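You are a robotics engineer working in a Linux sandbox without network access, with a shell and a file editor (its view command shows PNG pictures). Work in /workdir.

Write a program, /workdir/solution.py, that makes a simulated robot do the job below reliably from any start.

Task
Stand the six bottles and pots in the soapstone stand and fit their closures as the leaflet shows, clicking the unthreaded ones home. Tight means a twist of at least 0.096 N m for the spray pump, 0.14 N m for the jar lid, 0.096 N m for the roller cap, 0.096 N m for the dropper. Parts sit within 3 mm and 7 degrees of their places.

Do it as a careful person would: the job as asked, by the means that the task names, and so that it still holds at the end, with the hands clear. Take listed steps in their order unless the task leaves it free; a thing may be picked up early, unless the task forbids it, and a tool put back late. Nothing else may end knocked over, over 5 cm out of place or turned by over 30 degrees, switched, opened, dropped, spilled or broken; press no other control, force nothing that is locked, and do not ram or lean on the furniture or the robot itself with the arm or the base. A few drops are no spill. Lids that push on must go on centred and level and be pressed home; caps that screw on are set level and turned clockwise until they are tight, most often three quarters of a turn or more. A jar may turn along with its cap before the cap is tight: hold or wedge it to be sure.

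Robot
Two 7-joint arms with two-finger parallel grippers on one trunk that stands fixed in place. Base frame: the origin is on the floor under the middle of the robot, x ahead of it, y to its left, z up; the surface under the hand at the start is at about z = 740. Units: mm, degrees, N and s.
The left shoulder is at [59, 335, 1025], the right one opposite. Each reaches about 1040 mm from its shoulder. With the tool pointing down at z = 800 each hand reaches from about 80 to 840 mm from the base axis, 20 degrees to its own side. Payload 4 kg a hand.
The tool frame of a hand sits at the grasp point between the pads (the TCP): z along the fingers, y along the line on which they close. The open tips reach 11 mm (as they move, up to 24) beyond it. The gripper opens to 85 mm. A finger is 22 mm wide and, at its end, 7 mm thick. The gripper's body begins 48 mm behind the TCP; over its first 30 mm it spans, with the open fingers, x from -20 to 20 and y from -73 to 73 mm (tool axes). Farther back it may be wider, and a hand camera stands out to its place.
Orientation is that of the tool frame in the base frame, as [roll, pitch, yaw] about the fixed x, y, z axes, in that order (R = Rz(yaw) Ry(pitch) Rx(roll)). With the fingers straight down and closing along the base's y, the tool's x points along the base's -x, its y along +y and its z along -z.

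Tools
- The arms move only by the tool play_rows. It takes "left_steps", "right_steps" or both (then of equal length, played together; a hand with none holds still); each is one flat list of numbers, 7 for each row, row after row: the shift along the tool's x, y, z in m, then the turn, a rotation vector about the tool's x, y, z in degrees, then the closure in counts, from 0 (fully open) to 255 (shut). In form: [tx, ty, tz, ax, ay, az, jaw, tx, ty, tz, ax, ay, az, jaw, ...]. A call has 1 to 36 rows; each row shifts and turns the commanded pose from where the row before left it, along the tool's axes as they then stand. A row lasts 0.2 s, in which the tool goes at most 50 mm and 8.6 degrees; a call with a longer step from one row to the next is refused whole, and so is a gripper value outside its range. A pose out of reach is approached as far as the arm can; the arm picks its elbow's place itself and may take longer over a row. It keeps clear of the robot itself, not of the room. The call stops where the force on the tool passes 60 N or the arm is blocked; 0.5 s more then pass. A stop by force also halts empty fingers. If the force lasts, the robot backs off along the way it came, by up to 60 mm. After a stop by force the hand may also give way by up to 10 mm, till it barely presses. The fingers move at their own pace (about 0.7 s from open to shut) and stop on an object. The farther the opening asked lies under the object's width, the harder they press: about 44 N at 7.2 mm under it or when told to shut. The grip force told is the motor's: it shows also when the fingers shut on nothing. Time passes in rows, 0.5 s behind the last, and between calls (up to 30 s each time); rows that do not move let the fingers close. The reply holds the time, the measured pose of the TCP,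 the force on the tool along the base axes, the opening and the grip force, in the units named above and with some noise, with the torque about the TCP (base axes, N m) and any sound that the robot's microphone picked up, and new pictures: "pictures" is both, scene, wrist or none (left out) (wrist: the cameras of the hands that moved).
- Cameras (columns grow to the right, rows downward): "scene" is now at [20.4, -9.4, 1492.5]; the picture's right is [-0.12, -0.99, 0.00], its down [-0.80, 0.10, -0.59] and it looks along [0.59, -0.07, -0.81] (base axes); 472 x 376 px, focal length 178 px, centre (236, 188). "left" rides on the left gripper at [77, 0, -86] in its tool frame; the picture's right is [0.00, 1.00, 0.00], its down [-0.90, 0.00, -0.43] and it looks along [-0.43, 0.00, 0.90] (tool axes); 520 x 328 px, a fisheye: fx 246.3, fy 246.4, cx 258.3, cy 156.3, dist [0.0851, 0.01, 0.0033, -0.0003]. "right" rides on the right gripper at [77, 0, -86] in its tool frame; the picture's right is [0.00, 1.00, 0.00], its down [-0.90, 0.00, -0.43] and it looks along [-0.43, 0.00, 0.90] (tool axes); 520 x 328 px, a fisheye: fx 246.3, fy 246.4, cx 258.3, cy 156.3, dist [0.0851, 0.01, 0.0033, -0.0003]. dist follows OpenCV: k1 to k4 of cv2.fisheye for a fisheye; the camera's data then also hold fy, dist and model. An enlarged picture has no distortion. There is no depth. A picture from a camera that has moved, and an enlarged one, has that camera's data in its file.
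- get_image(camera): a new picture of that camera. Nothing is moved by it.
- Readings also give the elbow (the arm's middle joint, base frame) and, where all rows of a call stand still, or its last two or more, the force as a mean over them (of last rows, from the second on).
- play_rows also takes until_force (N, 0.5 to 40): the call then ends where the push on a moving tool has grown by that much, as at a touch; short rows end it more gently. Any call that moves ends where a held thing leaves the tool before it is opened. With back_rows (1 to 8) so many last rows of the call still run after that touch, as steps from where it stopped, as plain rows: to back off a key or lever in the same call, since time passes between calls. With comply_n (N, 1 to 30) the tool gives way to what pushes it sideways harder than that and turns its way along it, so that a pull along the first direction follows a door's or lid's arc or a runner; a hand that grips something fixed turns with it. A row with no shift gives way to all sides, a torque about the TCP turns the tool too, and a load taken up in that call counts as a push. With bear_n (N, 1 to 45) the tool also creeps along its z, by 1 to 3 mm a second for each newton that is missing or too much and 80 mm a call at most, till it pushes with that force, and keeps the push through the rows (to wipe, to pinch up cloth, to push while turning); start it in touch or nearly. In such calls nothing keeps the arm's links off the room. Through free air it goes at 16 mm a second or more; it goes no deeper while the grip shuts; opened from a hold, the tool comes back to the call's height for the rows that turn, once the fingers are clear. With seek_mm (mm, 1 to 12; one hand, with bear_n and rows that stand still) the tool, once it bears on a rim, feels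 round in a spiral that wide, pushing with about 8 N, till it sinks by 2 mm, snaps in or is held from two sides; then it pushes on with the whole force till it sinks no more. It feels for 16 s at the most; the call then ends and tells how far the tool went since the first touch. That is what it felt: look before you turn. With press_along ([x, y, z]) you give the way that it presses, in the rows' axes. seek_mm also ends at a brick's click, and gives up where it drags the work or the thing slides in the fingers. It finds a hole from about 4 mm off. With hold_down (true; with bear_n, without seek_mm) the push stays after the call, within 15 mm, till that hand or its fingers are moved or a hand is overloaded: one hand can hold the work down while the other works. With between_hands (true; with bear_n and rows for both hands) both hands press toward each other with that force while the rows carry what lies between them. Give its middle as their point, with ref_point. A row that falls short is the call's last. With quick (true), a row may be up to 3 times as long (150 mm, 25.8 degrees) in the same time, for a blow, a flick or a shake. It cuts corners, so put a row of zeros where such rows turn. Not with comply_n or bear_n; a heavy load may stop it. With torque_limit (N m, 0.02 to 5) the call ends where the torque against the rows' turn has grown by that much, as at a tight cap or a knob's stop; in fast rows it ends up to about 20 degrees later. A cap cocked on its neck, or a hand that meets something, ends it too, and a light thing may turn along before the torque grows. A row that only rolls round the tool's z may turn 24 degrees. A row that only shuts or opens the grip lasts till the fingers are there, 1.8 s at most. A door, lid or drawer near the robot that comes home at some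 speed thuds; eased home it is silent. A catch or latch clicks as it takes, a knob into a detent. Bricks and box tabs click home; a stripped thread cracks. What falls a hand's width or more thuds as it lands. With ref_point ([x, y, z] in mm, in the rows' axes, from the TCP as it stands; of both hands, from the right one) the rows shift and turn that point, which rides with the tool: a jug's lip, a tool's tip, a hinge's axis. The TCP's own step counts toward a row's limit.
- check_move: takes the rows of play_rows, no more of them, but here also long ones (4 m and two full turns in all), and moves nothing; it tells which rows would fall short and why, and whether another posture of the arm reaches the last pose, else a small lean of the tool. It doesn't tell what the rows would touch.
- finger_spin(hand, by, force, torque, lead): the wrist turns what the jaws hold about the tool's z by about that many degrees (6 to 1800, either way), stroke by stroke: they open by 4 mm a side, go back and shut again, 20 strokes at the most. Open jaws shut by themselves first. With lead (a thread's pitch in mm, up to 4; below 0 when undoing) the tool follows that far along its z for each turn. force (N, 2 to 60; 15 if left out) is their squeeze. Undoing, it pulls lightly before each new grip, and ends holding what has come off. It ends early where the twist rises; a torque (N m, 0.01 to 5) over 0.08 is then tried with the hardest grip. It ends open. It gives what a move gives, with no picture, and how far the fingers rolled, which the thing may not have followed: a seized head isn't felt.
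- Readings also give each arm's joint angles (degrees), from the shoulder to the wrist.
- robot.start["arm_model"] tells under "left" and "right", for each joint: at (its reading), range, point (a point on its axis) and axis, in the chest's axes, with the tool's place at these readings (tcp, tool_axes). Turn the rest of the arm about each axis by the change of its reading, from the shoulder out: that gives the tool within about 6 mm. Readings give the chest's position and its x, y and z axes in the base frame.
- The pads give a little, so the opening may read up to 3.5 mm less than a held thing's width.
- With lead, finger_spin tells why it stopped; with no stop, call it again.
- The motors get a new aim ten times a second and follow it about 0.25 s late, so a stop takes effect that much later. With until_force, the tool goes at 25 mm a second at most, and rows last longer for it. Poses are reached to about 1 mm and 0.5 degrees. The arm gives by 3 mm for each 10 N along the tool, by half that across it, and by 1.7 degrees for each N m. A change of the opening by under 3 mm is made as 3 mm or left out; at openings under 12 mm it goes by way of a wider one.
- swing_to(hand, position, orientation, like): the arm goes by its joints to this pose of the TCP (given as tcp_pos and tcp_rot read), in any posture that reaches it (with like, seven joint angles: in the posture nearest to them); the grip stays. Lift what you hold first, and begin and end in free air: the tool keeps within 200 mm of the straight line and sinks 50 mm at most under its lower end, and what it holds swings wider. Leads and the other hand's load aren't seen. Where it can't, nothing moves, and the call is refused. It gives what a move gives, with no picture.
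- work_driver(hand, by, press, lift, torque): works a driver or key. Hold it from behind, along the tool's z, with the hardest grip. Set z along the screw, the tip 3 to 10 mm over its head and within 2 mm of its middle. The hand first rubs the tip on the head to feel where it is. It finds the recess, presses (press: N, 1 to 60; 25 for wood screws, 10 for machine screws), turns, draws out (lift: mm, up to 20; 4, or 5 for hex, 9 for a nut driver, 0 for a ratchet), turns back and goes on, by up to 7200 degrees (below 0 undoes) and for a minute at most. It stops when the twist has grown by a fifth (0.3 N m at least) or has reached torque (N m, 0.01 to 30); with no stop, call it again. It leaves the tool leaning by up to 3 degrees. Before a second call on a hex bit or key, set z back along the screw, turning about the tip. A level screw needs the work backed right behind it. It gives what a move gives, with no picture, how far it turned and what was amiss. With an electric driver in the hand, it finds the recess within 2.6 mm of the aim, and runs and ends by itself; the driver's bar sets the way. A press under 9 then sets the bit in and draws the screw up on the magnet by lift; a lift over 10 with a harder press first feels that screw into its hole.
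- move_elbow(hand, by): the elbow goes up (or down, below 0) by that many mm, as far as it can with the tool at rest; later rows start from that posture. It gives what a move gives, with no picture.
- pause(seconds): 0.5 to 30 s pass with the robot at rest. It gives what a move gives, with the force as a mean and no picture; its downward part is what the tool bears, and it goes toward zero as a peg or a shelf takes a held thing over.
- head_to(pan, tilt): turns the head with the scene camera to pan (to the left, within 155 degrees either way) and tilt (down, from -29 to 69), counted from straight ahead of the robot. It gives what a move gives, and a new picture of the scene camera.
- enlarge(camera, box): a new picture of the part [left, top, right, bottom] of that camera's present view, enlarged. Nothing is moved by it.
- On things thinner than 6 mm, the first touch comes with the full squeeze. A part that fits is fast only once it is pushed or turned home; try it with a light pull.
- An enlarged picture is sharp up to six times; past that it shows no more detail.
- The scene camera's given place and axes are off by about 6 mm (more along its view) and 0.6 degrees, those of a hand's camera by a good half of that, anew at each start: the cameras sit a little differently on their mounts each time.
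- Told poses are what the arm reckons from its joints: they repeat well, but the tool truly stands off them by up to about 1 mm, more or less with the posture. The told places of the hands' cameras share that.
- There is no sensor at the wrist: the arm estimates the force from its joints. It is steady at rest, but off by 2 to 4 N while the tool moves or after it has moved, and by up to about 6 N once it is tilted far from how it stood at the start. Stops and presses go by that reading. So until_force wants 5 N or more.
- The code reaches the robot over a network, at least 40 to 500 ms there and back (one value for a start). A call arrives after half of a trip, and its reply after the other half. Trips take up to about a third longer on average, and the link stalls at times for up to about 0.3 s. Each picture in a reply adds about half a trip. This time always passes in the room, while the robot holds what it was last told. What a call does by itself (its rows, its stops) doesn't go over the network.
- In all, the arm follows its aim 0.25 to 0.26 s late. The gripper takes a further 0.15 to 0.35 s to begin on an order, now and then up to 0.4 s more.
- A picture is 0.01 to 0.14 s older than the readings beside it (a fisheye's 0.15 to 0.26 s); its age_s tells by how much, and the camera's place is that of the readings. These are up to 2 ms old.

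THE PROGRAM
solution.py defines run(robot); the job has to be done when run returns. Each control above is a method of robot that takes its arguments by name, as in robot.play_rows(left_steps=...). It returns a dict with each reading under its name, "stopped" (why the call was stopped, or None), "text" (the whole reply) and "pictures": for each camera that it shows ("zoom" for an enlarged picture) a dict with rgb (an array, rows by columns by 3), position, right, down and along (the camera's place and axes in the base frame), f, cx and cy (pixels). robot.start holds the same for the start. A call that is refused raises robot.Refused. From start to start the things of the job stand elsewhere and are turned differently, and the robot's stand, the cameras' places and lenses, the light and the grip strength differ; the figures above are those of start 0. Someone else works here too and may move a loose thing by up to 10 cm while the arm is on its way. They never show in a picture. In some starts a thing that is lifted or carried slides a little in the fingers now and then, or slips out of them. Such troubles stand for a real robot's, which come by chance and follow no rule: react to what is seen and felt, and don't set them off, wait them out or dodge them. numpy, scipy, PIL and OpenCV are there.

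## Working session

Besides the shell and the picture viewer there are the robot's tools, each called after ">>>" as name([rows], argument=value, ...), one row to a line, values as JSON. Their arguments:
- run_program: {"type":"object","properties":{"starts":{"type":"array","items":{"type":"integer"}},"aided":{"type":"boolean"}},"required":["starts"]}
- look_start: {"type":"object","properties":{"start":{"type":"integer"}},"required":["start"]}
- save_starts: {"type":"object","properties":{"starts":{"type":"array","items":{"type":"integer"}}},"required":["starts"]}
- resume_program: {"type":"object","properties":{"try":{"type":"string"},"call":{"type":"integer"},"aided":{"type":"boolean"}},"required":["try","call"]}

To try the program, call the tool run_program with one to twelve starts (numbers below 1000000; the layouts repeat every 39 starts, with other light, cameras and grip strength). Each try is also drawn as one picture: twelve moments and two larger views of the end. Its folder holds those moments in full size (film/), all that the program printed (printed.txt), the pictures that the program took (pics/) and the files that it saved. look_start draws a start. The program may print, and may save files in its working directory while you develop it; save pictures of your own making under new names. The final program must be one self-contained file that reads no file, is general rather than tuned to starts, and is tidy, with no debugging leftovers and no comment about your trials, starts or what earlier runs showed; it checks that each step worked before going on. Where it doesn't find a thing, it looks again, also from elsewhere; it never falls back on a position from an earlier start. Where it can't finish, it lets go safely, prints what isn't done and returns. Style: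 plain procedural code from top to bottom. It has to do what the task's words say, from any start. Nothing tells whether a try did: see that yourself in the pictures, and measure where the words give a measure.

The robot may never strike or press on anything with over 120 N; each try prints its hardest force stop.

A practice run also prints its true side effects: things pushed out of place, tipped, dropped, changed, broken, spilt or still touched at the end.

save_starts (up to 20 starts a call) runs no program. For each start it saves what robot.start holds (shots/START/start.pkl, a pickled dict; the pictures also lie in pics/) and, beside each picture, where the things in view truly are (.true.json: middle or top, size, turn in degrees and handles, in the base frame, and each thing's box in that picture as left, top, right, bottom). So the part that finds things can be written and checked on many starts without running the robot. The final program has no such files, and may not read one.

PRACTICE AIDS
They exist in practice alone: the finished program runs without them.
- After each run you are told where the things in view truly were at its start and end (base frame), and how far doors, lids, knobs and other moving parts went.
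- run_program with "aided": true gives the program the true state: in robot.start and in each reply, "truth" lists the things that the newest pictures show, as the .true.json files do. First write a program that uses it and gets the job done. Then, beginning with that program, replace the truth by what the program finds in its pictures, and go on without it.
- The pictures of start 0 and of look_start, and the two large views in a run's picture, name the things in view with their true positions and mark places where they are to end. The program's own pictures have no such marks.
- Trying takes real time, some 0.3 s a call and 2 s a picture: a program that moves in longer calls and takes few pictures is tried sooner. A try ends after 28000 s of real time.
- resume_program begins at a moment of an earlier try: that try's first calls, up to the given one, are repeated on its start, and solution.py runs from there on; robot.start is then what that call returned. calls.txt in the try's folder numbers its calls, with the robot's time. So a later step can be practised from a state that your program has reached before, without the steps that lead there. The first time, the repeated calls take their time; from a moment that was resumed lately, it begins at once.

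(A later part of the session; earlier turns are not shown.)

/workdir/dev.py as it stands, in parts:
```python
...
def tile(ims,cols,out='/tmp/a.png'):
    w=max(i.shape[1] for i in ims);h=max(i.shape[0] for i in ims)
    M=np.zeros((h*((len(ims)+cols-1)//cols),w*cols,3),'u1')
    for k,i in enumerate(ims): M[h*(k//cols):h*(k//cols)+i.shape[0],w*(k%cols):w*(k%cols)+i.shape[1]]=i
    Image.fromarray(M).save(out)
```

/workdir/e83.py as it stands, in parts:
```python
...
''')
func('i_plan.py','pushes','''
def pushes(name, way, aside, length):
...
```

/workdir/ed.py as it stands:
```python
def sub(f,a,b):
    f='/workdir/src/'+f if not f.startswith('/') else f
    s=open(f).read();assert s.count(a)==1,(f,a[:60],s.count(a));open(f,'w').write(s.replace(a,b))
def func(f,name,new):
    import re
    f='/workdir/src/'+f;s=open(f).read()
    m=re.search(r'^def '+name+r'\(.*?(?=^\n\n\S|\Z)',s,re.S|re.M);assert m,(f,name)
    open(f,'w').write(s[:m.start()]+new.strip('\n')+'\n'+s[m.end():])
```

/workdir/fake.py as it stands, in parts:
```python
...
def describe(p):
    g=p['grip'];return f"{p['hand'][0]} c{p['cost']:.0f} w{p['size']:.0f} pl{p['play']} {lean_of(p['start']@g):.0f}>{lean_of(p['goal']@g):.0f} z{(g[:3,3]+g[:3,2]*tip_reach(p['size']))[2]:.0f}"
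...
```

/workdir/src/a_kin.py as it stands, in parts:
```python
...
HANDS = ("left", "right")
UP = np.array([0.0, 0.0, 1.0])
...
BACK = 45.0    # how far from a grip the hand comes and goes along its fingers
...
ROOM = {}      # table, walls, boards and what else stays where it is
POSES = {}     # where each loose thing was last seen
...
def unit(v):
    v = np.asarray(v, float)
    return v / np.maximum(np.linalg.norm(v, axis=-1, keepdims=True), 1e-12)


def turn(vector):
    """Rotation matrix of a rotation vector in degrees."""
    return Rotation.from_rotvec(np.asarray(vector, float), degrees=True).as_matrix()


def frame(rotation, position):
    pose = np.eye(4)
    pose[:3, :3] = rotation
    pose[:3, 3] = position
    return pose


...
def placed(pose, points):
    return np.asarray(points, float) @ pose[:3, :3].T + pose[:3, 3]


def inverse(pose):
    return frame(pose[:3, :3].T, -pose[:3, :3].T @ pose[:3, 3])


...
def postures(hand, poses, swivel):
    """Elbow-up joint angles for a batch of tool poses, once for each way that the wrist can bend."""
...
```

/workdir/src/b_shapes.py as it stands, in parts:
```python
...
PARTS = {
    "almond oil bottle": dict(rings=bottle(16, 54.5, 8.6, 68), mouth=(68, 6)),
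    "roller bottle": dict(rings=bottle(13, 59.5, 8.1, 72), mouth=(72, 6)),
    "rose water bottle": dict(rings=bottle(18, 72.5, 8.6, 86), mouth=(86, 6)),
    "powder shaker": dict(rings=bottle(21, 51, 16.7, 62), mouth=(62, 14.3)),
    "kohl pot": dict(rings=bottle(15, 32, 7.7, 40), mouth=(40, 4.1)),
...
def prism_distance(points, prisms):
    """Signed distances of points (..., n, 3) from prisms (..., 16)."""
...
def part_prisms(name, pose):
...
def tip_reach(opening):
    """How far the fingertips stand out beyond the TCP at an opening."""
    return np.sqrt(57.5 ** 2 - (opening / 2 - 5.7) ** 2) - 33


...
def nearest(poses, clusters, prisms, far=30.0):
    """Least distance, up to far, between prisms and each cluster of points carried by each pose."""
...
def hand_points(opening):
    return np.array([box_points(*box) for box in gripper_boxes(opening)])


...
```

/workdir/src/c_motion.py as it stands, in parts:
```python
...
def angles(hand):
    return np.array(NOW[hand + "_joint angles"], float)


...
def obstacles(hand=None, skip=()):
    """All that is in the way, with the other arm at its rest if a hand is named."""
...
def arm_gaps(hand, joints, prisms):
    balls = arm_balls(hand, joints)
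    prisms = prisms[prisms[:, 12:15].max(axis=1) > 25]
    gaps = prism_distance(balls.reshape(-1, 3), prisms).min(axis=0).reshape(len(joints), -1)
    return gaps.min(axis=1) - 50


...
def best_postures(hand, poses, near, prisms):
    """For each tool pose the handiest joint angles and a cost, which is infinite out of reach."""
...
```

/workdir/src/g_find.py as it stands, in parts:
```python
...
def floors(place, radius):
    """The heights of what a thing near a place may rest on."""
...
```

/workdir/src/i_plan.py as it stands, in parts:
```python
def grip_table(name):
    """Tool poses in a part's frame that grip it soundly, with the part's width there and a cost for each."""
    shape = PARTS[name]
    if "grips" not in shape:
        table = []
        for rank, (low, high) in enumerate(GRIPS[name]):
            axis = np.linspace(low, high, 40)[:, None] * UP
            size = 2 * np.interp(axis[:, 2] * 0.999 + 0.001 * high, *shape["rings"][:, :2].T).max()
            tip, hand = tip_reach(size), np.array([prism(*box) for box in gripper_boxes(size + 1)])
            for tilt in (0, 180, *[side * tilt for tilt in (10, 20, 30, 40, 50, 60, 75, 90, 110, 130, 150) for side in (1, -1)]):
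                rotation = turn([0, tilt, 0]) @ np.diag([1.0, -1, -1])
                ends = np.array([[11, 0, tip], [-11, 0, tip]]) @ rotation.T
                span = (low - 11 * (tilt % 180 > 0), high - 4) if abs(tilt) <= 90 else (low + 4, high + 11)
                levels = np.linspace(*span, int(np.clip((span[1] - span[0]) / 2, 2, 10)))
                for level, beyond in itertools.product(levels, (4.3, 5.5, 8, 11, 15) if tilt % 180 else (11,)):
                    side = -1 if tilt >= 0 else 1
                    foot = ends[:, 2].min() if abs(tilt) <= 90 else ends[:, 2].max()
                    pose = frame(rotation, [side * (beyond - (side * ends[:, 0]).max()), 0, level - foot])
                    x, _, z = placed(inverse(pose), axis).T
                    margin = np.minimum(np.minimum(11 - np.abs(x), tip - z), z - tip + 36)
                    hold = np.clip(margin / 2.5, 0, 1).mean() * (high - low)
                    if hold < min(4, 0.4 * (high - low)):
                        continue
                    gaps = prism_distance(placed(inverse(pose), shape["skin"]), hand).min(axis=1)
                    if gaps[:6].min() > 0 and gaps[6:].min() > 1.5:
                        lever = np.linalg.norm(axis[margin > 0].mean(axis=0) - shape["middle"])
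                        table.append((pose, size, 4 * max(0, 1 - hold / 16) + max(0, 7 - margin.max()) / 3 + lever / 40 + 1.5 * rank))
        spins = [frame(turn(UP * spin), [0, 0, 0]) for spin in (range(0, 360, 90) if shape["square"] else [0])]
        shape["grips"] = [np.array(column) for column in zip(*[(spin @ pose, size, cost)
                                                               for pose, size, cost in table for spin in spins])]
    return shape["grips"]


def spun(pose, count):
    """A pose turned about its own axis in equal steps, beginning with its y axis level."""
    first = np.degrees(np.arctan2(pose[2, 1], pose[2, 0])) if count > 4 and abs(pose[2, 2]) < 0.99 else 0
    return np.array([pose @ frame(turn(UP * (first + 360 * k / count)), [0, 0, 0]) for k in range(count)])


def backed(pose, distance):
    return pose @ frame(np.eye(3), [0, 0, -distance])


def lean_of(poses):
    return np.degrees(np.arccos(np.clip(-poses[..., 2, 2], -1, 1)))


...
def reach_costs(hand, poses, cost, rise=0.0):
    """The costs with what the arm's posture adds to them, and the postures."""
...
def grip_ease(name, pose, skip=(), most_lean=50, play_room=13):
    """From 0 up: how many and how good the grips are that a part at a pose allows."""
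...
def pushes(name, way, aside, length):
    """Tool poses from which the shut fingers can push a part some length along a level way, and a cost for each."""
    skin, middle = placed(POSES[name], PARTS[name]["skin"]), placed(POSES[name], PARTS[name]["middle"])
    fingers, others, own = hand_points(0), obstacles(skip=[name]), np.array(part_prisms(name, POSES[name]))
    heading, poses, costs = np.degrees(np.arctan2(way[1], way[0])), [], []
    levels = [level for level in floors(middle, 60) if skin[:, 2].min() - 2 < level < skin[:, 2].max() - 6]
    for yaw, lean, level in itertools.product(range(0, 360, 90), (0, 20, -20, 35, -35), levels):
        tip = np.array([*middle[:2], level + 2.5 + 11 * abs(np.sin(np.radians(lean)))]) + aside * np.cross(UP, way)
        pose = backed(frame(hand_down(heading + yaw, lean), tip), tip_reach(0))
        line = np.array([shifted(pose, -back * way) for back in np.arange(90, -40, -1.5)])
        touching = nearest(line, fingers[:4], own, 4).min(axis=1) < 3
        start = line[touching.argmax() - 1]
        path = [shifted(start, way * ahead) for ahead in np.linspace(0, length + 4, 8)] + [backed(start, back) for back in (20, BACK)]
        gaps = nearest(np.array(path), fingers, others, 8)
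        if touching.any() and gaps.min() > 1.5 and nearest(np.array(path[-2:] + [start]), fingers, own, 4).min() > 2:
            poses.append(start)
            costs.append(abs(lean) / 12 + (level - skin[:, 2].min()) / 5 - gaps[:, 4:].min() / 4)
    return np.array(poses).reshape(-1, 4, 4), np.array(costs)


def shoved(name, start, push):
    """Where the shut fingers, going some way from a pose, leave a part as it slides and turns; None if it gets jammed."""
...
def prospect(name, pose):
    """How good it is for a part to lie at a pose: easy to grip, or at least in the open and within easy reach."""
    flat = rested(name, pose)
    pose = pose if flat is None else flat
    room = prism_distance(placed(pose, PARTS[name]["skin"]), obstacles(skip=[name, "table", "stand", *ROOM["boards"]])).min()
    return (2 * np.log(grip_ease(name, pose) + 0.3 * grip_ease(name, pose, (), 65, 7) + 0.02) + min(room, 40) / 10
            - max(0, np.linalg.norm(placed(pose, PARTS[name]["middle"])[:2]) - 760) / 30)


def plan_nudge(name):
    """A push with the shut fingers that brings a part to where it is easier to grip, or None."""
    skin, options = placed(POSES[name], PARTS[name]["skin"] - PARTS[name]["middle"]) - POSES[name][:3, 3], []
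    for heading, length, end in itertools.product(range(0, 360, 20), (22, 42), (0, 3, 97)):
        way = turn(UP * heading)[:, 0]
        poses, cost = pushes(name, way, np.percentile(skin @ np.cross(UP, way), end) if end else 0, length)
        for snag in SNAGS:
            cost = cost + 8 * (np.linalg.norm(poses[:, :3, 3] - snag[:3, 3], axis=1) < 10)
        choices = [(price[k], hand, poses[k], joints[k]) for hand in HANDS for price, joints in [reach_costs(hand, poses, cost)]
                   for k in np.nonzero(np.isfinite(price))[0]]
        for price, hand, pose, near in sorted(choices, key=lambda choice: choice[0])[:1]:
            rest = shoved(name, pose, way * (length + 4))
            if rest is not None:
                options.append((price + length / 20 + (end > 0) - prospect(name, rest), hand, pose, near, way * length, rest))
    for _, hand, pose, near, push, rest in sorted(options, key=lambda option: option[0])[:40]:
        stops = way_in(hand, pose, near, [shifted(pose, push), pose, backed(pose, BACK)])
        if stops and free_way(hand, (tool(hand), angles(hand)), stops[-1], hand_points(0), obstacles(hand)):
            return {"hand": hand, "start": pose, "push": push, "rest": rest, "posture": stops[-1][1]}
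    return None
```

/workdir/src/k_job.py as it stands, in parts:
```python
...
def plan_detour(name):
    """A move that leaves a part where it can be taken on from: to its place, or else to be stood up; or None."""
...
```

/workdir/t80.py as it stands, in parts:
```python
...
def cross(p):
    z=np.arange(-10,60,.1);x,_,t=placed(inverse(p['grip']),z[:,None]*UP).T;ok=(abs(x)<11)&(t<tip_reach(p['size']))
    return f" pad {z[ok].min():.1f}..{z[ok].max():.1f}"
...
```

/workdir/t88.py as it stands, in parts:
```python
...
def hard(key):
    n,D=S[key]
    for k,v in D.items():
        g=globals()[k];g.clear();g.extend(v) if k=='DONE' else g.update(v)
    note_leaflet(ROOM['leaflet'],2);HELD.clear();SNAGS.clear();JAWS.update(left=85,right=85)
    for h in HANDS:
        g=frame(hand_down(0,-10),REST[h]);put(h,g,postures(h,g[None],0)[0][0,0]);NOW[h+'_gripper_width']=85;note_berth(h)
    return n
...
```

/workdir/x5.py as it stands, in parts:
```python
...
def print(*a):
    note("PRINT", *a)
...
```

View /tmp/a.png

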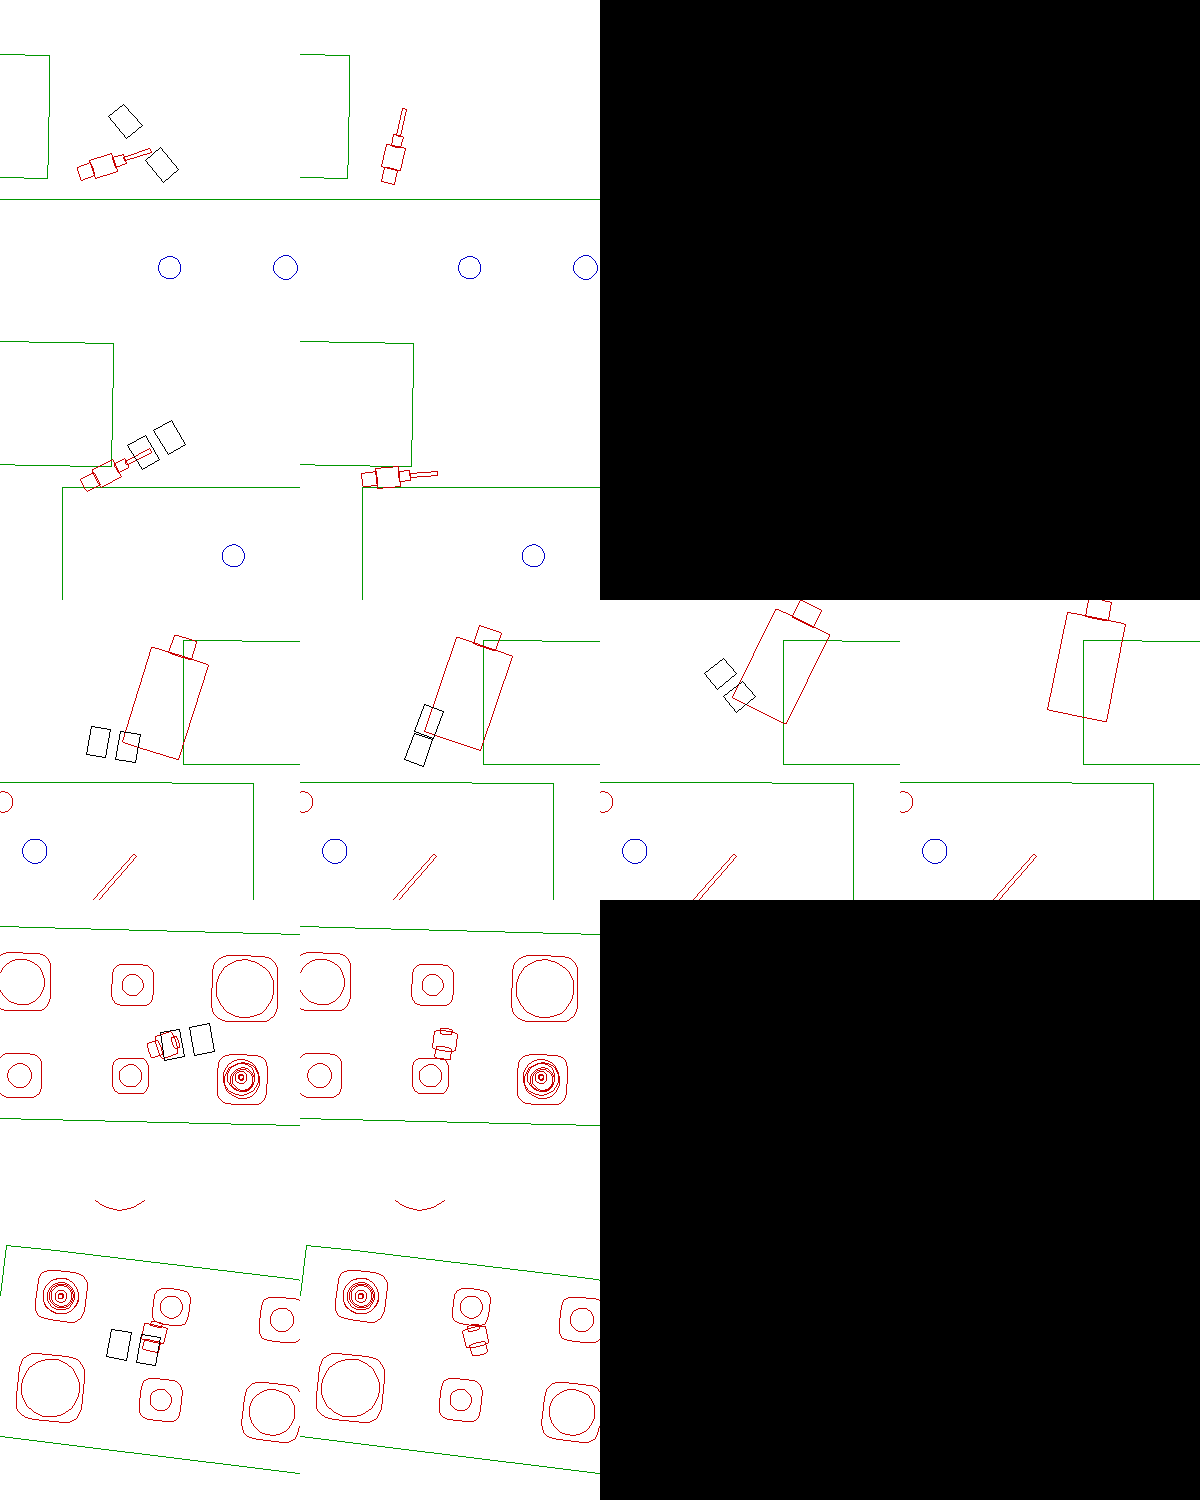

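```bash
cd /workdir && python3 - <<'EOF'
exec(open('ed.py').read())
sub('i_plan.py','< 0.62)','< 0.72)')
EOF
cat > t89.py <<'EOF'
import sys
exec(open('t88.py').read().split("if sys.argv[0]=='t88.py'")[0])
def why(n):
    grips, sizes, gc = grip_table(n);starts=POSES[n][None] if PARTS[n]['square'] else spun(POSES[n],24)
    poses=(starts[:,None]@grips).reshape(-1,4,4);sizes=np.tile(sizes,len(starts))
    ok=(lean_of(poses)<=65)&(np.abs(poses[:,2,1])<.72);print('lean',ok.sum())
    names=[k for k in [*ROOM['fixtures'],*POSES] if k!=n]
    for k in names:
        pr=obstacles(skip=[m for m in [*ROOM['fixtures'],*POSES] if m!=k]);was=ok.sum()
        for size in np.unique(sizes):
            i=np.nonzero(ok&(sizes==size))[0]
            for back,least in ((0,1.5),(22,2),(BACK,4))[:1 if k in('table',0,1) else 3]:
                if len(i): ok[i]&=nearest(backed(poses[i],back),hand_points(size+7),pr,8).min(1)>least
        if ok.sum()<was: print(k,ok.sum())
    for h in HANDS: print(h,np.isfinite(reach_costs(h,poses,np.where(ok,0.,np.inf))[0]).sum())
    return poses[ok]
for key in sys.argv[1:]:
    n=hard(key);P=why(n);print(np.unique(P[:,:3,2].round(1),axis=0)[:20]);d=plan_detour(n);print(d and describe(d))
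EOF
python3 t89.py rose38a kohl31b
```

```text
lean 756
table 52
back wall 0
left 0
right 0
[]
None
lean 3558
table 60
leaflet 0
left 0
right 0
[]
None
```

```bash
cd /workdir && cat > e84.py <<'EOF'
exec(open('ed.py').read())
sub('i_plan.py','''            tip, hand = tip_reach(size), np''','''            flat = np.interp((low + high) / 2, shape["rings"][:, 0], shape["rings"][:, 1] - shape["rings"][:, 2])
            depths = sorted({4.3 - 0.6 * flat, 4.3, 5.5, 8, 11, 15})
            tip, hand = tip_reach(size), np''')
sub('i_plan.py','''itertools.product(levels, (4.3, 5.5, 8, 11, 15) if tilt % 180 else (11,)):
                    side = -1 if tilt >= 0 else 1''','''itertools.product(levels, depths if tilt % 180 else (11,)):
                    side, short = -1 if tilt >= 0 else 1, max(0, 4.3 - beyond)''')
sub('i_plan.py','''x, _, z = placed(inverse(pose), axis).T''','''x, _, z = placed(inverse(pose), axis - [side * short, 0, 0]).T''')
sub('i_plan.py','''                        table.append((pose, size, 4 * max(0, 1 - hold / 16) + max(0, 7 - margin.max()) / 3 + lever / 40 + 1.5 * rank))''','''                        cost = 4 * max(0, 1 - hold / 16) + max(0, 7 - margin.max()) / 3 + lever / 40 + short / 2 + 1.5 * rank
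                        table.append((pose, size, cost))''')
sub('i_plan.py','''    skin, options = placed(POSES[name], PARTS[name]["skin"] - PARTS[name]["middle"]) - POSES[name][:3, 3], []
''','''    skin, options = (PARTS[name]["skin"] - PARTS[name]["middle"]) @ POSES[name][:3, :3].T, []
    least = min(prospect(name, POSES[name]) + 0.2, -3)
''')
sub('i_plan.py','''            if rest is not None:
                options.append((price + length / 20 + (end > 0) - prospect(name, rest), hand, pose, near, way * length, rest))''','''            worth = -np.inf if rest is None else prospect(name, rest)
            if worth > least:
                options.append((price + length / 20 + (end > 0) - worth, hand, pose, near, way * length, rest))''')
EOF
python3 e84.py; python3 t89.py rose38a
```

```text
lean 870
table 166
back wall 49
leaflet 11
long sleeve 7
left 0
right 0
[[-0.2 -0.6 -0.7]
 [ 0.1 -0.7 -0.7]]
None
```

```bash
cd /workdir && cat > t90.py <<'EOF'
import sys
exec(open('t88.py').read().split("if sys.argv[0]=='t88.py'")[0])
n=hard(sys.argv[1])
grips, sizes, gc = grip_table(n);starts=POSES[n][None] if PARTS[n]['square'] else spun(POSES[n],24)
poses=(starts[:,None]@grips).reshape(-1,4,4);sizes=np.tile(sizes,len(starts))
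ok=(lean_of(poses)<=80)&(np.abs(poses[:,2,1])<.8)
ok&=np.isfinite(np.minimum(*[reach_costs(h,poses,np.where(ok,0.,np.inf))[0] for h in HANDS]));print('reach',ok.sum())
poses,sizes=poses[ok],sizes[ok];G={}
for k in [k for k in [*ROOM['fixtures'],*POSES] if k!=n]:
    pr=obstacles(skip=[m for m in [*ROOM['fixtures'],*POSES] if m!=k]);g=np.full(len(poses),9.)
    for size in np.unique(sizes):
        i=np.nonzero(sizes==size)[0]
        for back in (0,22,BACK): g[i]=np.minimum(g[i],nearest(backed(poses[i],back),hand_points(size+7),pr,8).min(1))
    G[k]=g
A=np.array(list(G.values()));K=list(G)
for i in np.argsort(-A.min(0))[:10]:
    print(poses[i,:3,2].round(2),poses[i,:3,0].round(1),round(lean_of(poses[i])),sizes[i],placed(inverse(POSES[n]),placed(poses[i],UP*tip_reach(sizes[i]))).round(),{K[j]:float(A[j,i].round(1)) for j in np.nonzero(A[:,i]<4)[0]})
EOF
python3 t90.py rose38a
```

```text
reach 216
[ 0.53  0.56 -0.63] [-0.8  0.5 -0.2] 51 36.0 [4. 0. 4.] {'table': -4.0, 'leaflet': -2.0, 0: -4.0, "leaflet's foot": -2.0}
[ 0.53  0.56 -0.63] [ 0.8 -0.5  0.2] 51 36.0 [4. 0. 4.] {'table': -4.0, 'leaflet': -3.0, 0: -4.0, "leaflet's foot": -2.0, "leaflet's prop": -2.0}
[ 0.53  0.56 -0.63] [ 0.8 -0.5  0.2] 51 36.0 [7. 0. 4.] {'table': -6.0, 'leaflet': -4.0, 0: -4.0, "leaflet's foot": -1.0, "leaflet's prop": -3.0}
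[ 0.53  0.56 -0.63] [-0.8  0.5 -0.2] 51 36.0 [7. 0. 4.] {'table': -6.0, 'leaflet': -1.0, 0: -4.0, "leaflet's foot": -1.0}
[ 0.78  0.35 -0.52] [-0.6  0.7 -0.4] 59 36.0 [4. 0. 6.] {'table': -6.0, 'leaflet': -3.0, 0: -4.0, "leaflet's foot": -3.0}
[ 0.78  0.35 -0.52] [-0.6  0.7 -0.4] 59 36.0 [ 4.  0. 14.] {'table': -6.0, 'leaflet': -6.0, 0: -4.0, "leaflet's foot": -4.0}
[ 0.78  0.35 -0.52] [ 0.6 -0.7  0.4] 59 36.0 [ 4.  0. 14.] {'table': -6.0, 'leaflet': -6.0, 0: -4.0, "leaflet's foot": -4.0}
[ 0.78  0.35 -0.52] [ 0.6 -0.7  0.4] 59 36.0 [4. 0. 6.] {'table': -6.0, 'leaflet': -3.0, 0: -4.0, "leaflet's foot": -3.0}
[ 0.53  0.56 -0.63] [-0.8  0.5 -0.2] 51 36.0 [ 2.  0. 12.] {'table': -3.0, 'leaflet': -7.0, 0: -3.0, "leaflet's foot": -4.0}
[ 0.53  0.56 -0.63] [-0.8  0.5 -0.2] 51 36.0 [ 1.  0. 12.] {'table': -2.0, 'leaflet': -7.0, 0: -2.0, "leaflet's foot": -4.0}
```

```bash
cd /workdir && cat >> t90.py <<'EOF'
print('left side')
for i in [i for i in np.argsort(-A.min(0)) if poses[i,1,2]<0][:10]:
    print(poses[i,:3,2].round(2),poses[i,:3,0].round(1),round(lean_of(poses[i])),sizes[i],placed(inverse(POSES[n]),placed(poses[i],UP*tip_reach(sizes[i]))).round(),{K[j]:float(A[j,i].round(1)) for j in np.nonzero(A[:,i]<4)[0]})
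for d in ((0.1,-.7,-.7),(.4,-.65,-.65),(.55,-.6,-.57),(.3,-.4,-.85),(0,0,-1)):
  for sg in (1,-1):
    z=unit(np.array(d,float));y=unit(np.cross(z,[.95,-.3,0]))*sg;P=backed(frame(np.c_[np.cross(y,z),y,z],[848,168,763]),22)
    out=[]
    for sw in (0,45,-45):
        J,R=postures('left',P[None],sw);out.append([(int(r[0]),int(j[0,3])) for j,r in zip(J,R)][0])
    print(d,sg,best_postures('left',[P],angles('left'),obstacles('left'))[1],out)
print(POSES['long sleeve'][:3,3])
EOF
python3 t90.py rose38a | tail -22; sed -n '/^def postures/,/^def [a-z_]*(.*):$/p' src/a_kin.py | head -50
```

```text
[ 0.53  0.56 -0.63] [-0.8  0.5 -0.2] 51 36.0 [4. 0. 4.] {'table': -4.0, 'leaflet': -2.0, 0: -4.0, "leaflet's foot": -2.0}
[ 0.53  0.56 -0.63] [ 0.8 -0.5  0.2] 51 36.0 [4. 0. 4.] {'table': -4.0, 'leaflet': -3.0, 0: -4.0, "leaflet's foot": -2.0, "leaflet's prop": -2.0}
[ 0.53  0.56 -0.63] [ 0.8 -0.5  0.2] 51 36.0 [7. 0. 4.] {'table': -6.0, 'leaflet': -4.0, 0: -4.0, "leaflet's foot": -1.0, "leaflet's prop": -3.0}
[ 0.53  0.56 -0.63] [-0.8  0.5 -0.2] 51 36.0 [7. 0. 4.] {'table': -6.0, 'leaflet': -1.0, 0: -4.0, "leaflet's foot": -1.0}
[ 0.78  0.35 -0.52] [-0.6  0.7 -0.4] 59 36.0 [4. 0. 6.] {'table': -6.0, 'leaflet': -3.0, 0: -4.0, "leaflet's foot": -3.0}
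[ 0.78  0.35 -0.52] [-0.6  0.7 -0.4] 59 36.0 [ 4.  0. 14.] {'table': -6.0, 'leaflet': -6.0, 0: -4.0, "leaflet's foot": -4.0}
[ 0.78  0.35 -0.52] [ 0.6 -0.7  0.4] 59 36.0 [ 4.  0. 14.] {'table': -6.0, 'leaflet': -6.0, 0: -4.0, "leaflet's foot": -4.0}
[ 0.78  0.35 -0.52] [ 0.6 -0.7  0.4] 59 36.0 [4. 0. 6.] {'table': -6.0, 'leaflet': -3.0, 0: -4.0, "leaflet's foot": -3.0}
[ 0.53  0.56 -0.63] [-0.8  0.5 -0.2] 51 36.0 [ 2.  0. 12.] {'table': -3.0, 'leaflet': -7.0, 0: -3.0, "leaflet's foot": -4.0}
[ 0.53  0.56 -0.63] [-0.8  0.5 -0.2] 51 36.0 [ 1.  0. 12.] {'table': -2.0, 'leaflet': -7.0, 0: -2.0, "leaflet's foot": -4.0}
left side
(0.1, -0.7, -0.7) 1 [inf] [(-1, 3), (-1, 3), (-1, 3)]
(0.1, -0.7, -0.7) -1 [inf] [(-1, 3), (-1, 3), (-1, 3)]
(0.4, -0.65, -0.65) 1 [inf] [(51, 53), (46, 51), (45, 54)]
(0.4, -0.65, -0.65) -1 [inf] [(46, 53), (20, 51), (45, 54)]
(0.55, -0.6, -0.57) 1 [inf] [(57, 68), (48, 67), (50, 69)]
(0.55, -0.6, -0.57) -1 [inf] [(57, 68), (40, 67), (50, 69)]
(0.3, -0.4, -0.85) 1 [1.69] [(39, 41), (38, 40), (40, 42)]
(0.3, -0.4, -0.85) -1 [2.29] [(21, 41), (0, 40), (33, 42)]
(0, 0, -1) 1 [inf] [(-1, 3), (-1, 3), (-1, 3)]
(0, 0, -1) -1 [inf] [(-1, 3), (-1, 3), (-1, 3)]
[763.63 257.57 750.31]
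def postures(hand, poses, swivel):
    """Elbow-up joint angles for a batch of tool poses, once for each way that the wrist can bend."""
    arm = ARMS[hand]
    upper, lower, end = np.linalg.norm(np.diff([*arm["point"][[1, 3, 5]], arm["tcp"]], axis=0), axis=1)
    wrist = poses[:, :3, 3] - poses[:, :3, 2] * end
    out = wrist - arm["point"][1]
    span = np.linalg.norm(out, axis=1)
    bend = np.arccos(np.clip((span ** 2 - upper ** 2 - lower ** 2) / (2 * upper * lower), -0.9, 0.99))
    ahead, aside = (lower * np.sin(bend) * part(np.radians(swivel)) for part in (np.cos, np.sin))
    along = upper + lower * np.cos(bend)
    joints = np.zeros((len(poses), 7))
    joints[:, 1] = np.arccos(np.clip(out[:, 2] / np.hypot(along, ahead), -1, 1)) - np.arctan2(ahead, along)
    outward = along * np.sin(joints[:, 1]) + ahead * np.cos(joints[:, 1])
    joints[:, 0] = np.arctan2(out[:, 1], out[:, 0]) + np.arctan2(aside, outward)
    joints[:, 2], joints[:, 3] = np.radians(swivel), bend
    joints = np.degrees(joints)
    joints[:, [0, 2]] *= np.sign(arm["axis"][0, 2])
    axes, _, tool = forward(hand, joints)[1:]
    basis = np.stack([np.cross(axes[:, 5], axes[:, 4]), axes[:, 5], axes[:, 4]], axis=2)
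    rest = basis.transpose(0, 2, 1) @ poses[:, :3, :3] @ tool.transpose(0, 2, 1) @ basis
    joints[:, 4:] = np.degrees([np.arctan2(rest[:, 1, 2], rest[:, 0, 2]), np.arccos(np.clip(rest[:, 2, 2], -1, 1)),
                                np.arctan2(rest[:, 2, 1], -rest[:, 2, 0])]).T
    joints, miss = solve_joints(hand, poses, joints, 5, np.array([1.0, 1, 0, 1, 1, 1, 1]))
    both = np.array([joints, joints * [1, 1, 1, 1, 1, -1, 1] + [0, 0, 0, 0, 180, 0, 180]])
    both = (both + 180) % 360 - 180
    return both, np.where(miss < 1, joint_room(hand, both), -1)


def joint_room(hand, joints):
```

```bash
cd /workdir && cat > e85.py <<'EOF'
exec(open('ed.py').read())
sub('i_plan.py','''    for heading, length, end in itertools.product(range(0, 360, 20), (22, 42), (0, 3, 97)):
        way = turn(UP * heading)[:, 0]
        poses, cost = pushes(name, way, np.percentile(skin @ np.cross(UP, way), end) if end else 0, length)
''','''    for heading, length, end in itertools.product(range(0, 360, 18), (22, 42), range(5)):
        way = turn(UP * heading)[:, 0]
        right, left = np.percentile(skin @ np.cross(UP, way), (0, 100))
        poses, cost = pushes(name, way, (0, right + 3, left - 3, right - 3, left + 3)[end], length)
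''')
sub('i_plan.py','(end > 0) - worth','end / 3 - worth')
EOF
python3 e85.py; (python3 t88.py rose38a > /tmp/o1 2>&1 &  python3 t88.py kohl31b > /tmp/o2 2>&1; wait); cat /tmp/o1 /tmp/o2 | sed 's/array//; s/np.float64//g'; python3 -c "
from PIL import Image;import numpy as np
Image.fromarray(np.vstack([np.array(Image.open('/tmp/n_rose38a.png')),np.array(Image.open('/tmp/n_kohl31b.png'))])).save('/tmp/a.png')"
```

```text
rose38a None None ('left', ([18., 13.,  0.]), 20, (-12.3), (-11.9)) 1 77
rose38a None None ('left', ([ -0., -22.,   0.]), 20, (-11.9), (-11.7)) 12 41
rose38a None None ('left', ([ -0., -22.,   0.]), 20, (-11.7), (-11.2)) 6 32
rose38a None None None 10 39
kohl31b None None ('right', ([-13.,  18.,   0.]), 20, (-10.0), (-9.3)) 1 61
kohl31b None None None 1 53
```

```bash
cd /workdir && cat > t91.py <<'EOF'
import sys
exec(open('t88.py').read().split("if sys.argv[0]=='t88.py'")[0])
n=hard('rose38a');print(ROOM['leaflet'][:3,3])
skin=(PARTS[n]["skin"] - PARTS[n]["middle"]) @ POSES[n][:3, :3].T
S_=placed(POSES[n],PARTS[n]['skin']);print(S_[np.argsort(S_[:,0])[:8]].round())
for heading in (72,90,108):
  way=turn(UP*heading)[:,0];right,left=np.percentile(skin@np.cross(UP,way),(0,100))
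  for a in (left-3,left,left+3,left+5):
    P,c=pushes(n,way,a,22);print(heading,round(a),len(P),[int(np.isfinite(reach_costs(h,P,c)[0]).sum()) for h in HANDS] if len(P) else '',[ (P[k,:3,2].round(1),placed(P[k],UP*tip_reach(0)).round()) for k in range(min(len(P),2))])
    if len(P):
        r=shoved(n,P[0],way*26);print('    ',r is not None and (r[:3,3].round(),r[:3,2].round(2),round(prospect(n,r),1)))
EOF
python3 t91.py | sed 's/array//g; s/np.float64//g'
```

```text
[835.64 -63.53 740.01]
[[832. 155. 758.]
 [832. 156. 767.]
 [833. 152. 758.]
 [834. 153. 768.]
 [834. 152. 758.]
 [834. 162. 752.]
 [834. 153. 768.]
 [834. 162. 774.]]
72 35 0  []
72 38 0  []
72 41 2 [2, 0] [(([ 0.5, -0.2, -0.8]), ([822., 137., 759.])), (([ 0.5, -0.2, -0.8]), ([822., 137., 759.]))]
     (([845., 183., 763.]), ([ 0.88, -0.48, -0.01]), (-11.9))
72 43 3 [3, 0] [(([ 0.3, -0.1, -0.9]), ([820., 136., 756.])), (([ 0.5, -0.2, -0.8]), ([821., 138., 759.]))]
     (([844., 185., 763.]), ([ 0.85, -0.53, -0.01]), (-11.9))
90 39 0  []
90 42 0  []
90 45 0  []
90 47 2 [2, 0] [(([ 0.6, -0. , -0.8]), ([827., 134., 759.])), (([ 0.6, -0. , -0.8]), ([827., 134., 759.]))]
     (([839., 174., 763.]), ([ 0.95, -0.32, -0.01]), (-12.3))
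108 38 0  []
108 41 0  []
108 44 0  []
108 46 0  []
```

```bash
cd /workdir && python3 - <<'EOF'
exec(open('ed.py').read())
sub('i_plan.py','75, 90, 110, 130, 150)','75, 90, 105, 118, 132, 150)')
EOF
cat > t90.py <<'EOF'
import sys
exec(open('t88.py').read().split("if sys.argv[0]=='t88.py'")[0])
n=hard(sys.argv[1])
grips, sizes, gc = grip_table(n);starts=POSES[n][None] if PARTS[n]['square'] else spun(POSES[n],24)
poses=(starts[:,None]@grips).reshape(-1,4,4);sizes=np.tile(sizes,len(starts))
ok=(lean_of(poses)<=80)&(np.abs(poses[:,2,1])<.8)&(poses[:,0,2]>.15)&(poses[:,1,2]<0)
poses,sizes=poses[ok],sizes[ok];G={};J,R=postures('left',poses,0);J=np.where((R[0]>R[1])[:,None],J[0],J[1]);AG={}
for k in [k for k in [*ROOM['fixtures'],*POSES] if k!=n]:
    pr=obstacles(skip=[m for m in [*ROOM['fixtures'],*POSES] if m!=k]);g=np.full(len(poses),9.)
    for size in np.unique(sizes):
        i=np.nonzero(sizes==size)[0]
        for back in (0,22,BACK): g[i]=np.minimum(g[i],nearest(backed(poses[i],back),hand_points(size+7),pr,8).min(1))
    G[k]=g
    if (pr[:,12:15].max(1)>25).any(): AG[k]=arm_gaps('left',J,pr)
A=np.array(list(G.values()));K=list(G)
for i in np.argsort(-A.min(0))[:10]:
    print(poses[i,:3,2].round(2),poses[i,:3,0].round(1),sizes[i],placed(inverse(POSES[n]),placed(poses[i],UP*tip_reach(sizes[i]))).round(),{K[j]:round(A[j,i],1) for j in np.nonzero(A[:,i]<4)[0]},R[:,i].max().round(),J[i,3].round(),{k:round(g[i]) for k,g in AG.items() if g[i]<22})
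EOF
python3 t90.py rose38a | sed 's/np.float64//g'; python3 t89.py rose38a | tail -5
```

```text
[ 0.27 -0.7  -0.66] [0.9 0.  0.3] 36.0 [ 0.  6. 61.] {'leaflet': (3.0)} -1.0 3.0 {'table': -60, 0: -47, 'long sleeve': -29}
[ 0.27 -0.7  -0.66] [0.9 0.  0.3] 36.0 [ 0.  6. 53.] {'leaflet': (3.0)} -1.0 3.0 {'table': 17, 0: 7, 'long sleeve': -13}
[ 0.27 -0.7  -0.66] [-0.9 -0.  -0.3] 36.0 [ 0.  6. 69.] {'leaflet': (0.0), 'long sleeve': (2.0)} -1.0 3.0 {'table': -71, 0: -52, 'long sleeve': -24}
[ 0.27 -0.7  -0.66] [0.9 0.  0.3] 36.0 [ 0.  6. 21.] {'leaflet': (0.0), 'long sleeve': (1.0)} 25.0 27.0 {'long sleeve': 19}
[ 0.27 -0.7  -0.66] [0.9 0.  0.3] 36.0 [ 0.  1. 53.] {'table': (0.0), 'leaflet': (1.0)} -1.0 3.0 {'table': 22, 0: 12, 'long sleeve': -10}
[ 0.27 -0.7  -0.66] [0.9 0.  0.3] 36.0 [ 0. -0. 53.] {'table': (0.0), 'leaflet': (0.0)} -1.0 3.0 {0: 12, 'long sleeve': -10}
[ 0.27 -0.7  -0.66] [0.9 0.  0.3] 36.0 [ 0.  6. 69.] {'leaflet': (0.0)} -1.0 3.0 {'table': -71, 0: -52, 'long sleeve': -24}
[ 0.49 -0.67 -0.56] [0.8 0.2 0.5] 36.0 [ 0.  9. 63.] {'leaflet': (0.0), 'long sleeve': (1.0)} 42.0 44.0 {'long sleeve': 7}
[ 0.27 -0.7  -0.66] [0.9 0.  0.3] 36.0 [ 0.  1. 61.] {'table': (0.0), 'leaflet': (0.0)} -1.0 3.0 {'table': -56, 0: -44, 'long sleeve': -34}
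[ 0.27 -0.7  -0.66] [-0.9 -0.  -0.3] 36.0 [ 0.  6. 61.] {'leaflet': (3.0), 'long sleeve': (-1.0)} -1.0 3.0 {'table': -60, 0: -47, 'long sleeve': -29}
right 0
[[-0.2 -0.6 -0.7]
 [ 0.  -0.7 -0.7]
 [ 0.3 -0.7 -0.7]]
None
```

```bash
cd /workdir && python3 - <<'EOF'
exec(open('ed.py').read())
sub('i_plan.py','''    room = prism_distance(placed(pose, PARTS[name]["skin"]), obstacles(skip=[name, "table", "stand", *ROOM["boards"]])).min()
    return (2 * np.log(grip_ease(name, pose) + 0.3 * grip_ease(name, pose, (), 65, 7) + 0.02) + min(room, 40) / 10
            - max(0, np.linalg.norm(placed(pose, PARTS[name]["middle"])[:2]) - 760) / 30)''','''    skin = placed(pose, PARTS[name]["skin"])
    room = prism_distance(skin, obstacles(skip=[name, "table", "stand", "leaflet's foot", *ROOM["boards"]])).min(axis=0)
    openness = np.minimum(room, 40) / 8 - np.maximum(0, np.linalg.norm(skin[:, :2], axis=1) - 760) / 12
    return 2 * np.log(grip_ease(name, pose) + 0.3 * grip_ease(name, pose, (), 65, 7) + 0.02) + np.percentile(openness, (10, 75)).mean()''')
EOF
cat > t91.py <<'EOF'
import sys
exec(open('t88.py').read().split("if sys.argv[0]=='t88.py'")[0])
n=hard('rose38a');print(round(prospect(n,POSES[n]),1))
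for step in range(4):
  skin=(PARTS[n]["skin"] - PARTS[n]["middle"]) @ POSES[n][:3, :3].T;best=None
  for heading in (54,72,90,108,126):
    way=turn(UP*heading)[:,0];right,left=np.percentile(skin@np.cross(UP,way),(0,100))
    for a,L in itertools.product((left-3,left+3),(22,42)):
      P,c=pushes(n,way,a,L)
      if len(P) and any(np.isfinite(reach_costs(h,P,c)[0]).any() for h in HANDS):
        r=shoved(n,P[0],way*(L+4))
        if r is not None:
            print('  ',heading,round(a),L,r[:3,3].round(),r[:3,2].round(2),round(prospect(n,r),1),round(grip_ease(n,r,(),65,7),2))
            if best is None or r[1,3]-r[0,3]>best[1,3]-best[0,3]: best=r
  if best is None: break
  POSES[n]=best;d=plan_detour(n);print(step,d and describe(d))
  if d: break
EOF
python3 t91.py | sed 's/array//g; s/np.float64//g'
```

```text
-15.7
   54 39 22 [840. 173. 763.] [ 0.95 -0.3  -0.01] -15.8 0.0
   54 39 42 [842. 176. 763.] [ 0.92 -0.39 -0.01] -15.8 0.0
   54 45 22 [837. 173. 763.] [ 0.95 -0.3  -0.01] -15.7 0.0
   54 45 42 [845. 184. 763.] [ 0.84 -0.54 -0.01] -14.7 0.03
   72 41 22 [845. 183. 763.] [ 0.88 -0.48 -0.01] -15.1 0.02
   72 41 42 [840. 173. 763.] [ 0.96 -0.29 -0.01] -15.9 0.0
0 None
```

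```bash
cd /workdir && python3 - <<'EOF'
exec(open('ed.py').read())
sub('i_plan.py','''    levels = [level for level in floors(middle, 60) if skin[:, 2].min() - 2 < level < skin[:, 2].max() - 6]
''','''    bottom, top = np.percentile(skin[:, 2], (0, 100))
    levels = [level for level in floors(middle, 60) if bottom - 2 < level < top - 6]
    levels += [top - 12] * int(top - bottom > 28 and abs(POSES[name][2, 2]) < 0.5)
''')
sub('i_plan.py','(level - skin[:, 2].min()) / 5','(level - bottom) / 8')
EOF
python3 t88.py rose38a | sed 's/array//g; s/np.float64//g'
```

```text
rose38a None None ('left', ([21.,  7.,  0.]), 35, (-15.7), (-15.2)) 1 95
rose38a None None ('left', ([18., 13.,  0.]), 20, (-15.2), (-14.9)) 10 61
rose38a None None None 13 58
```

```bash
cd /workdir && cat > t91.py <<'EOF'
import sys
exec(open('t88.py').read().split("if sys.argv[0]=='t88.py'")[0])
n=hard('rose38a');own=np.array(part_prisms(n,POSES[n]));fingers=hand_points(0);others=obstacles(skip=[n]);names=[k for k in [*ROOM['fixtures'],*POSES] if k!=n]
print(part_prisms(n,POSES[n])[0][9:], placed(POSES[n],PARTS[n]['skin'])[:,2].max())
out=[]
for x,y,z in itertools.product((836,842,850,860),(150,154,158),(768,774,778)):
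  for hd,ln,sp in itertools.product(range(-90,91,15),(20,30,40),range(0,360,45)):
    R=turn(UP*hd)@turn([0,-ln,0])@np.diag([-1.,1,-1])@turn(UP*sp)
    out.append(backed(frame(R,[x,y,z]),tip_reach(0)))
P=np.array(out);print(P[0,:3,2])
P=P[nearest(P,fingers,own,4).min(1)>1.5];print(len(P))
P=P[nearest(P,fingers,others,4).min(1)>1.5];print(len(P))
for h in HANDS:
    Q=P[np.isfinite(reach_costs(h,P,np.zeros(len(P)))[0])];print(h,len(Q))
    for q in Q[::max(1,len(Q)//8)]: print(placed(q,UP*tip_reach(0)).round(),q[:3,2].round(2),q[:3,0].round(1))
EOF
python3 t91.py | sed 's/array//g; s/np.float64//g'; grep -A4 "def hand_down" src/*.py
```

```text
[872.02 161.92 762.48  18.    18.    36.25   8.64] 783.4246090431309
[ 0.   -0.34 -0.94]
382
0
left 0
right 0
src/a_kin.py:def hand_down(yaw, lean=0.0):
src/a_kin.py-    """Fingers down, camera toward the heading yaw; a positive lean raises the camera's side."""
src/a_kin.py-    return turn([0, 0, yaw]) @ turn([0, -lean, 0]) @ np.diag([1.0, -1.0, -1.0])
src/a_kin.py-
src/a_kin.py-
```

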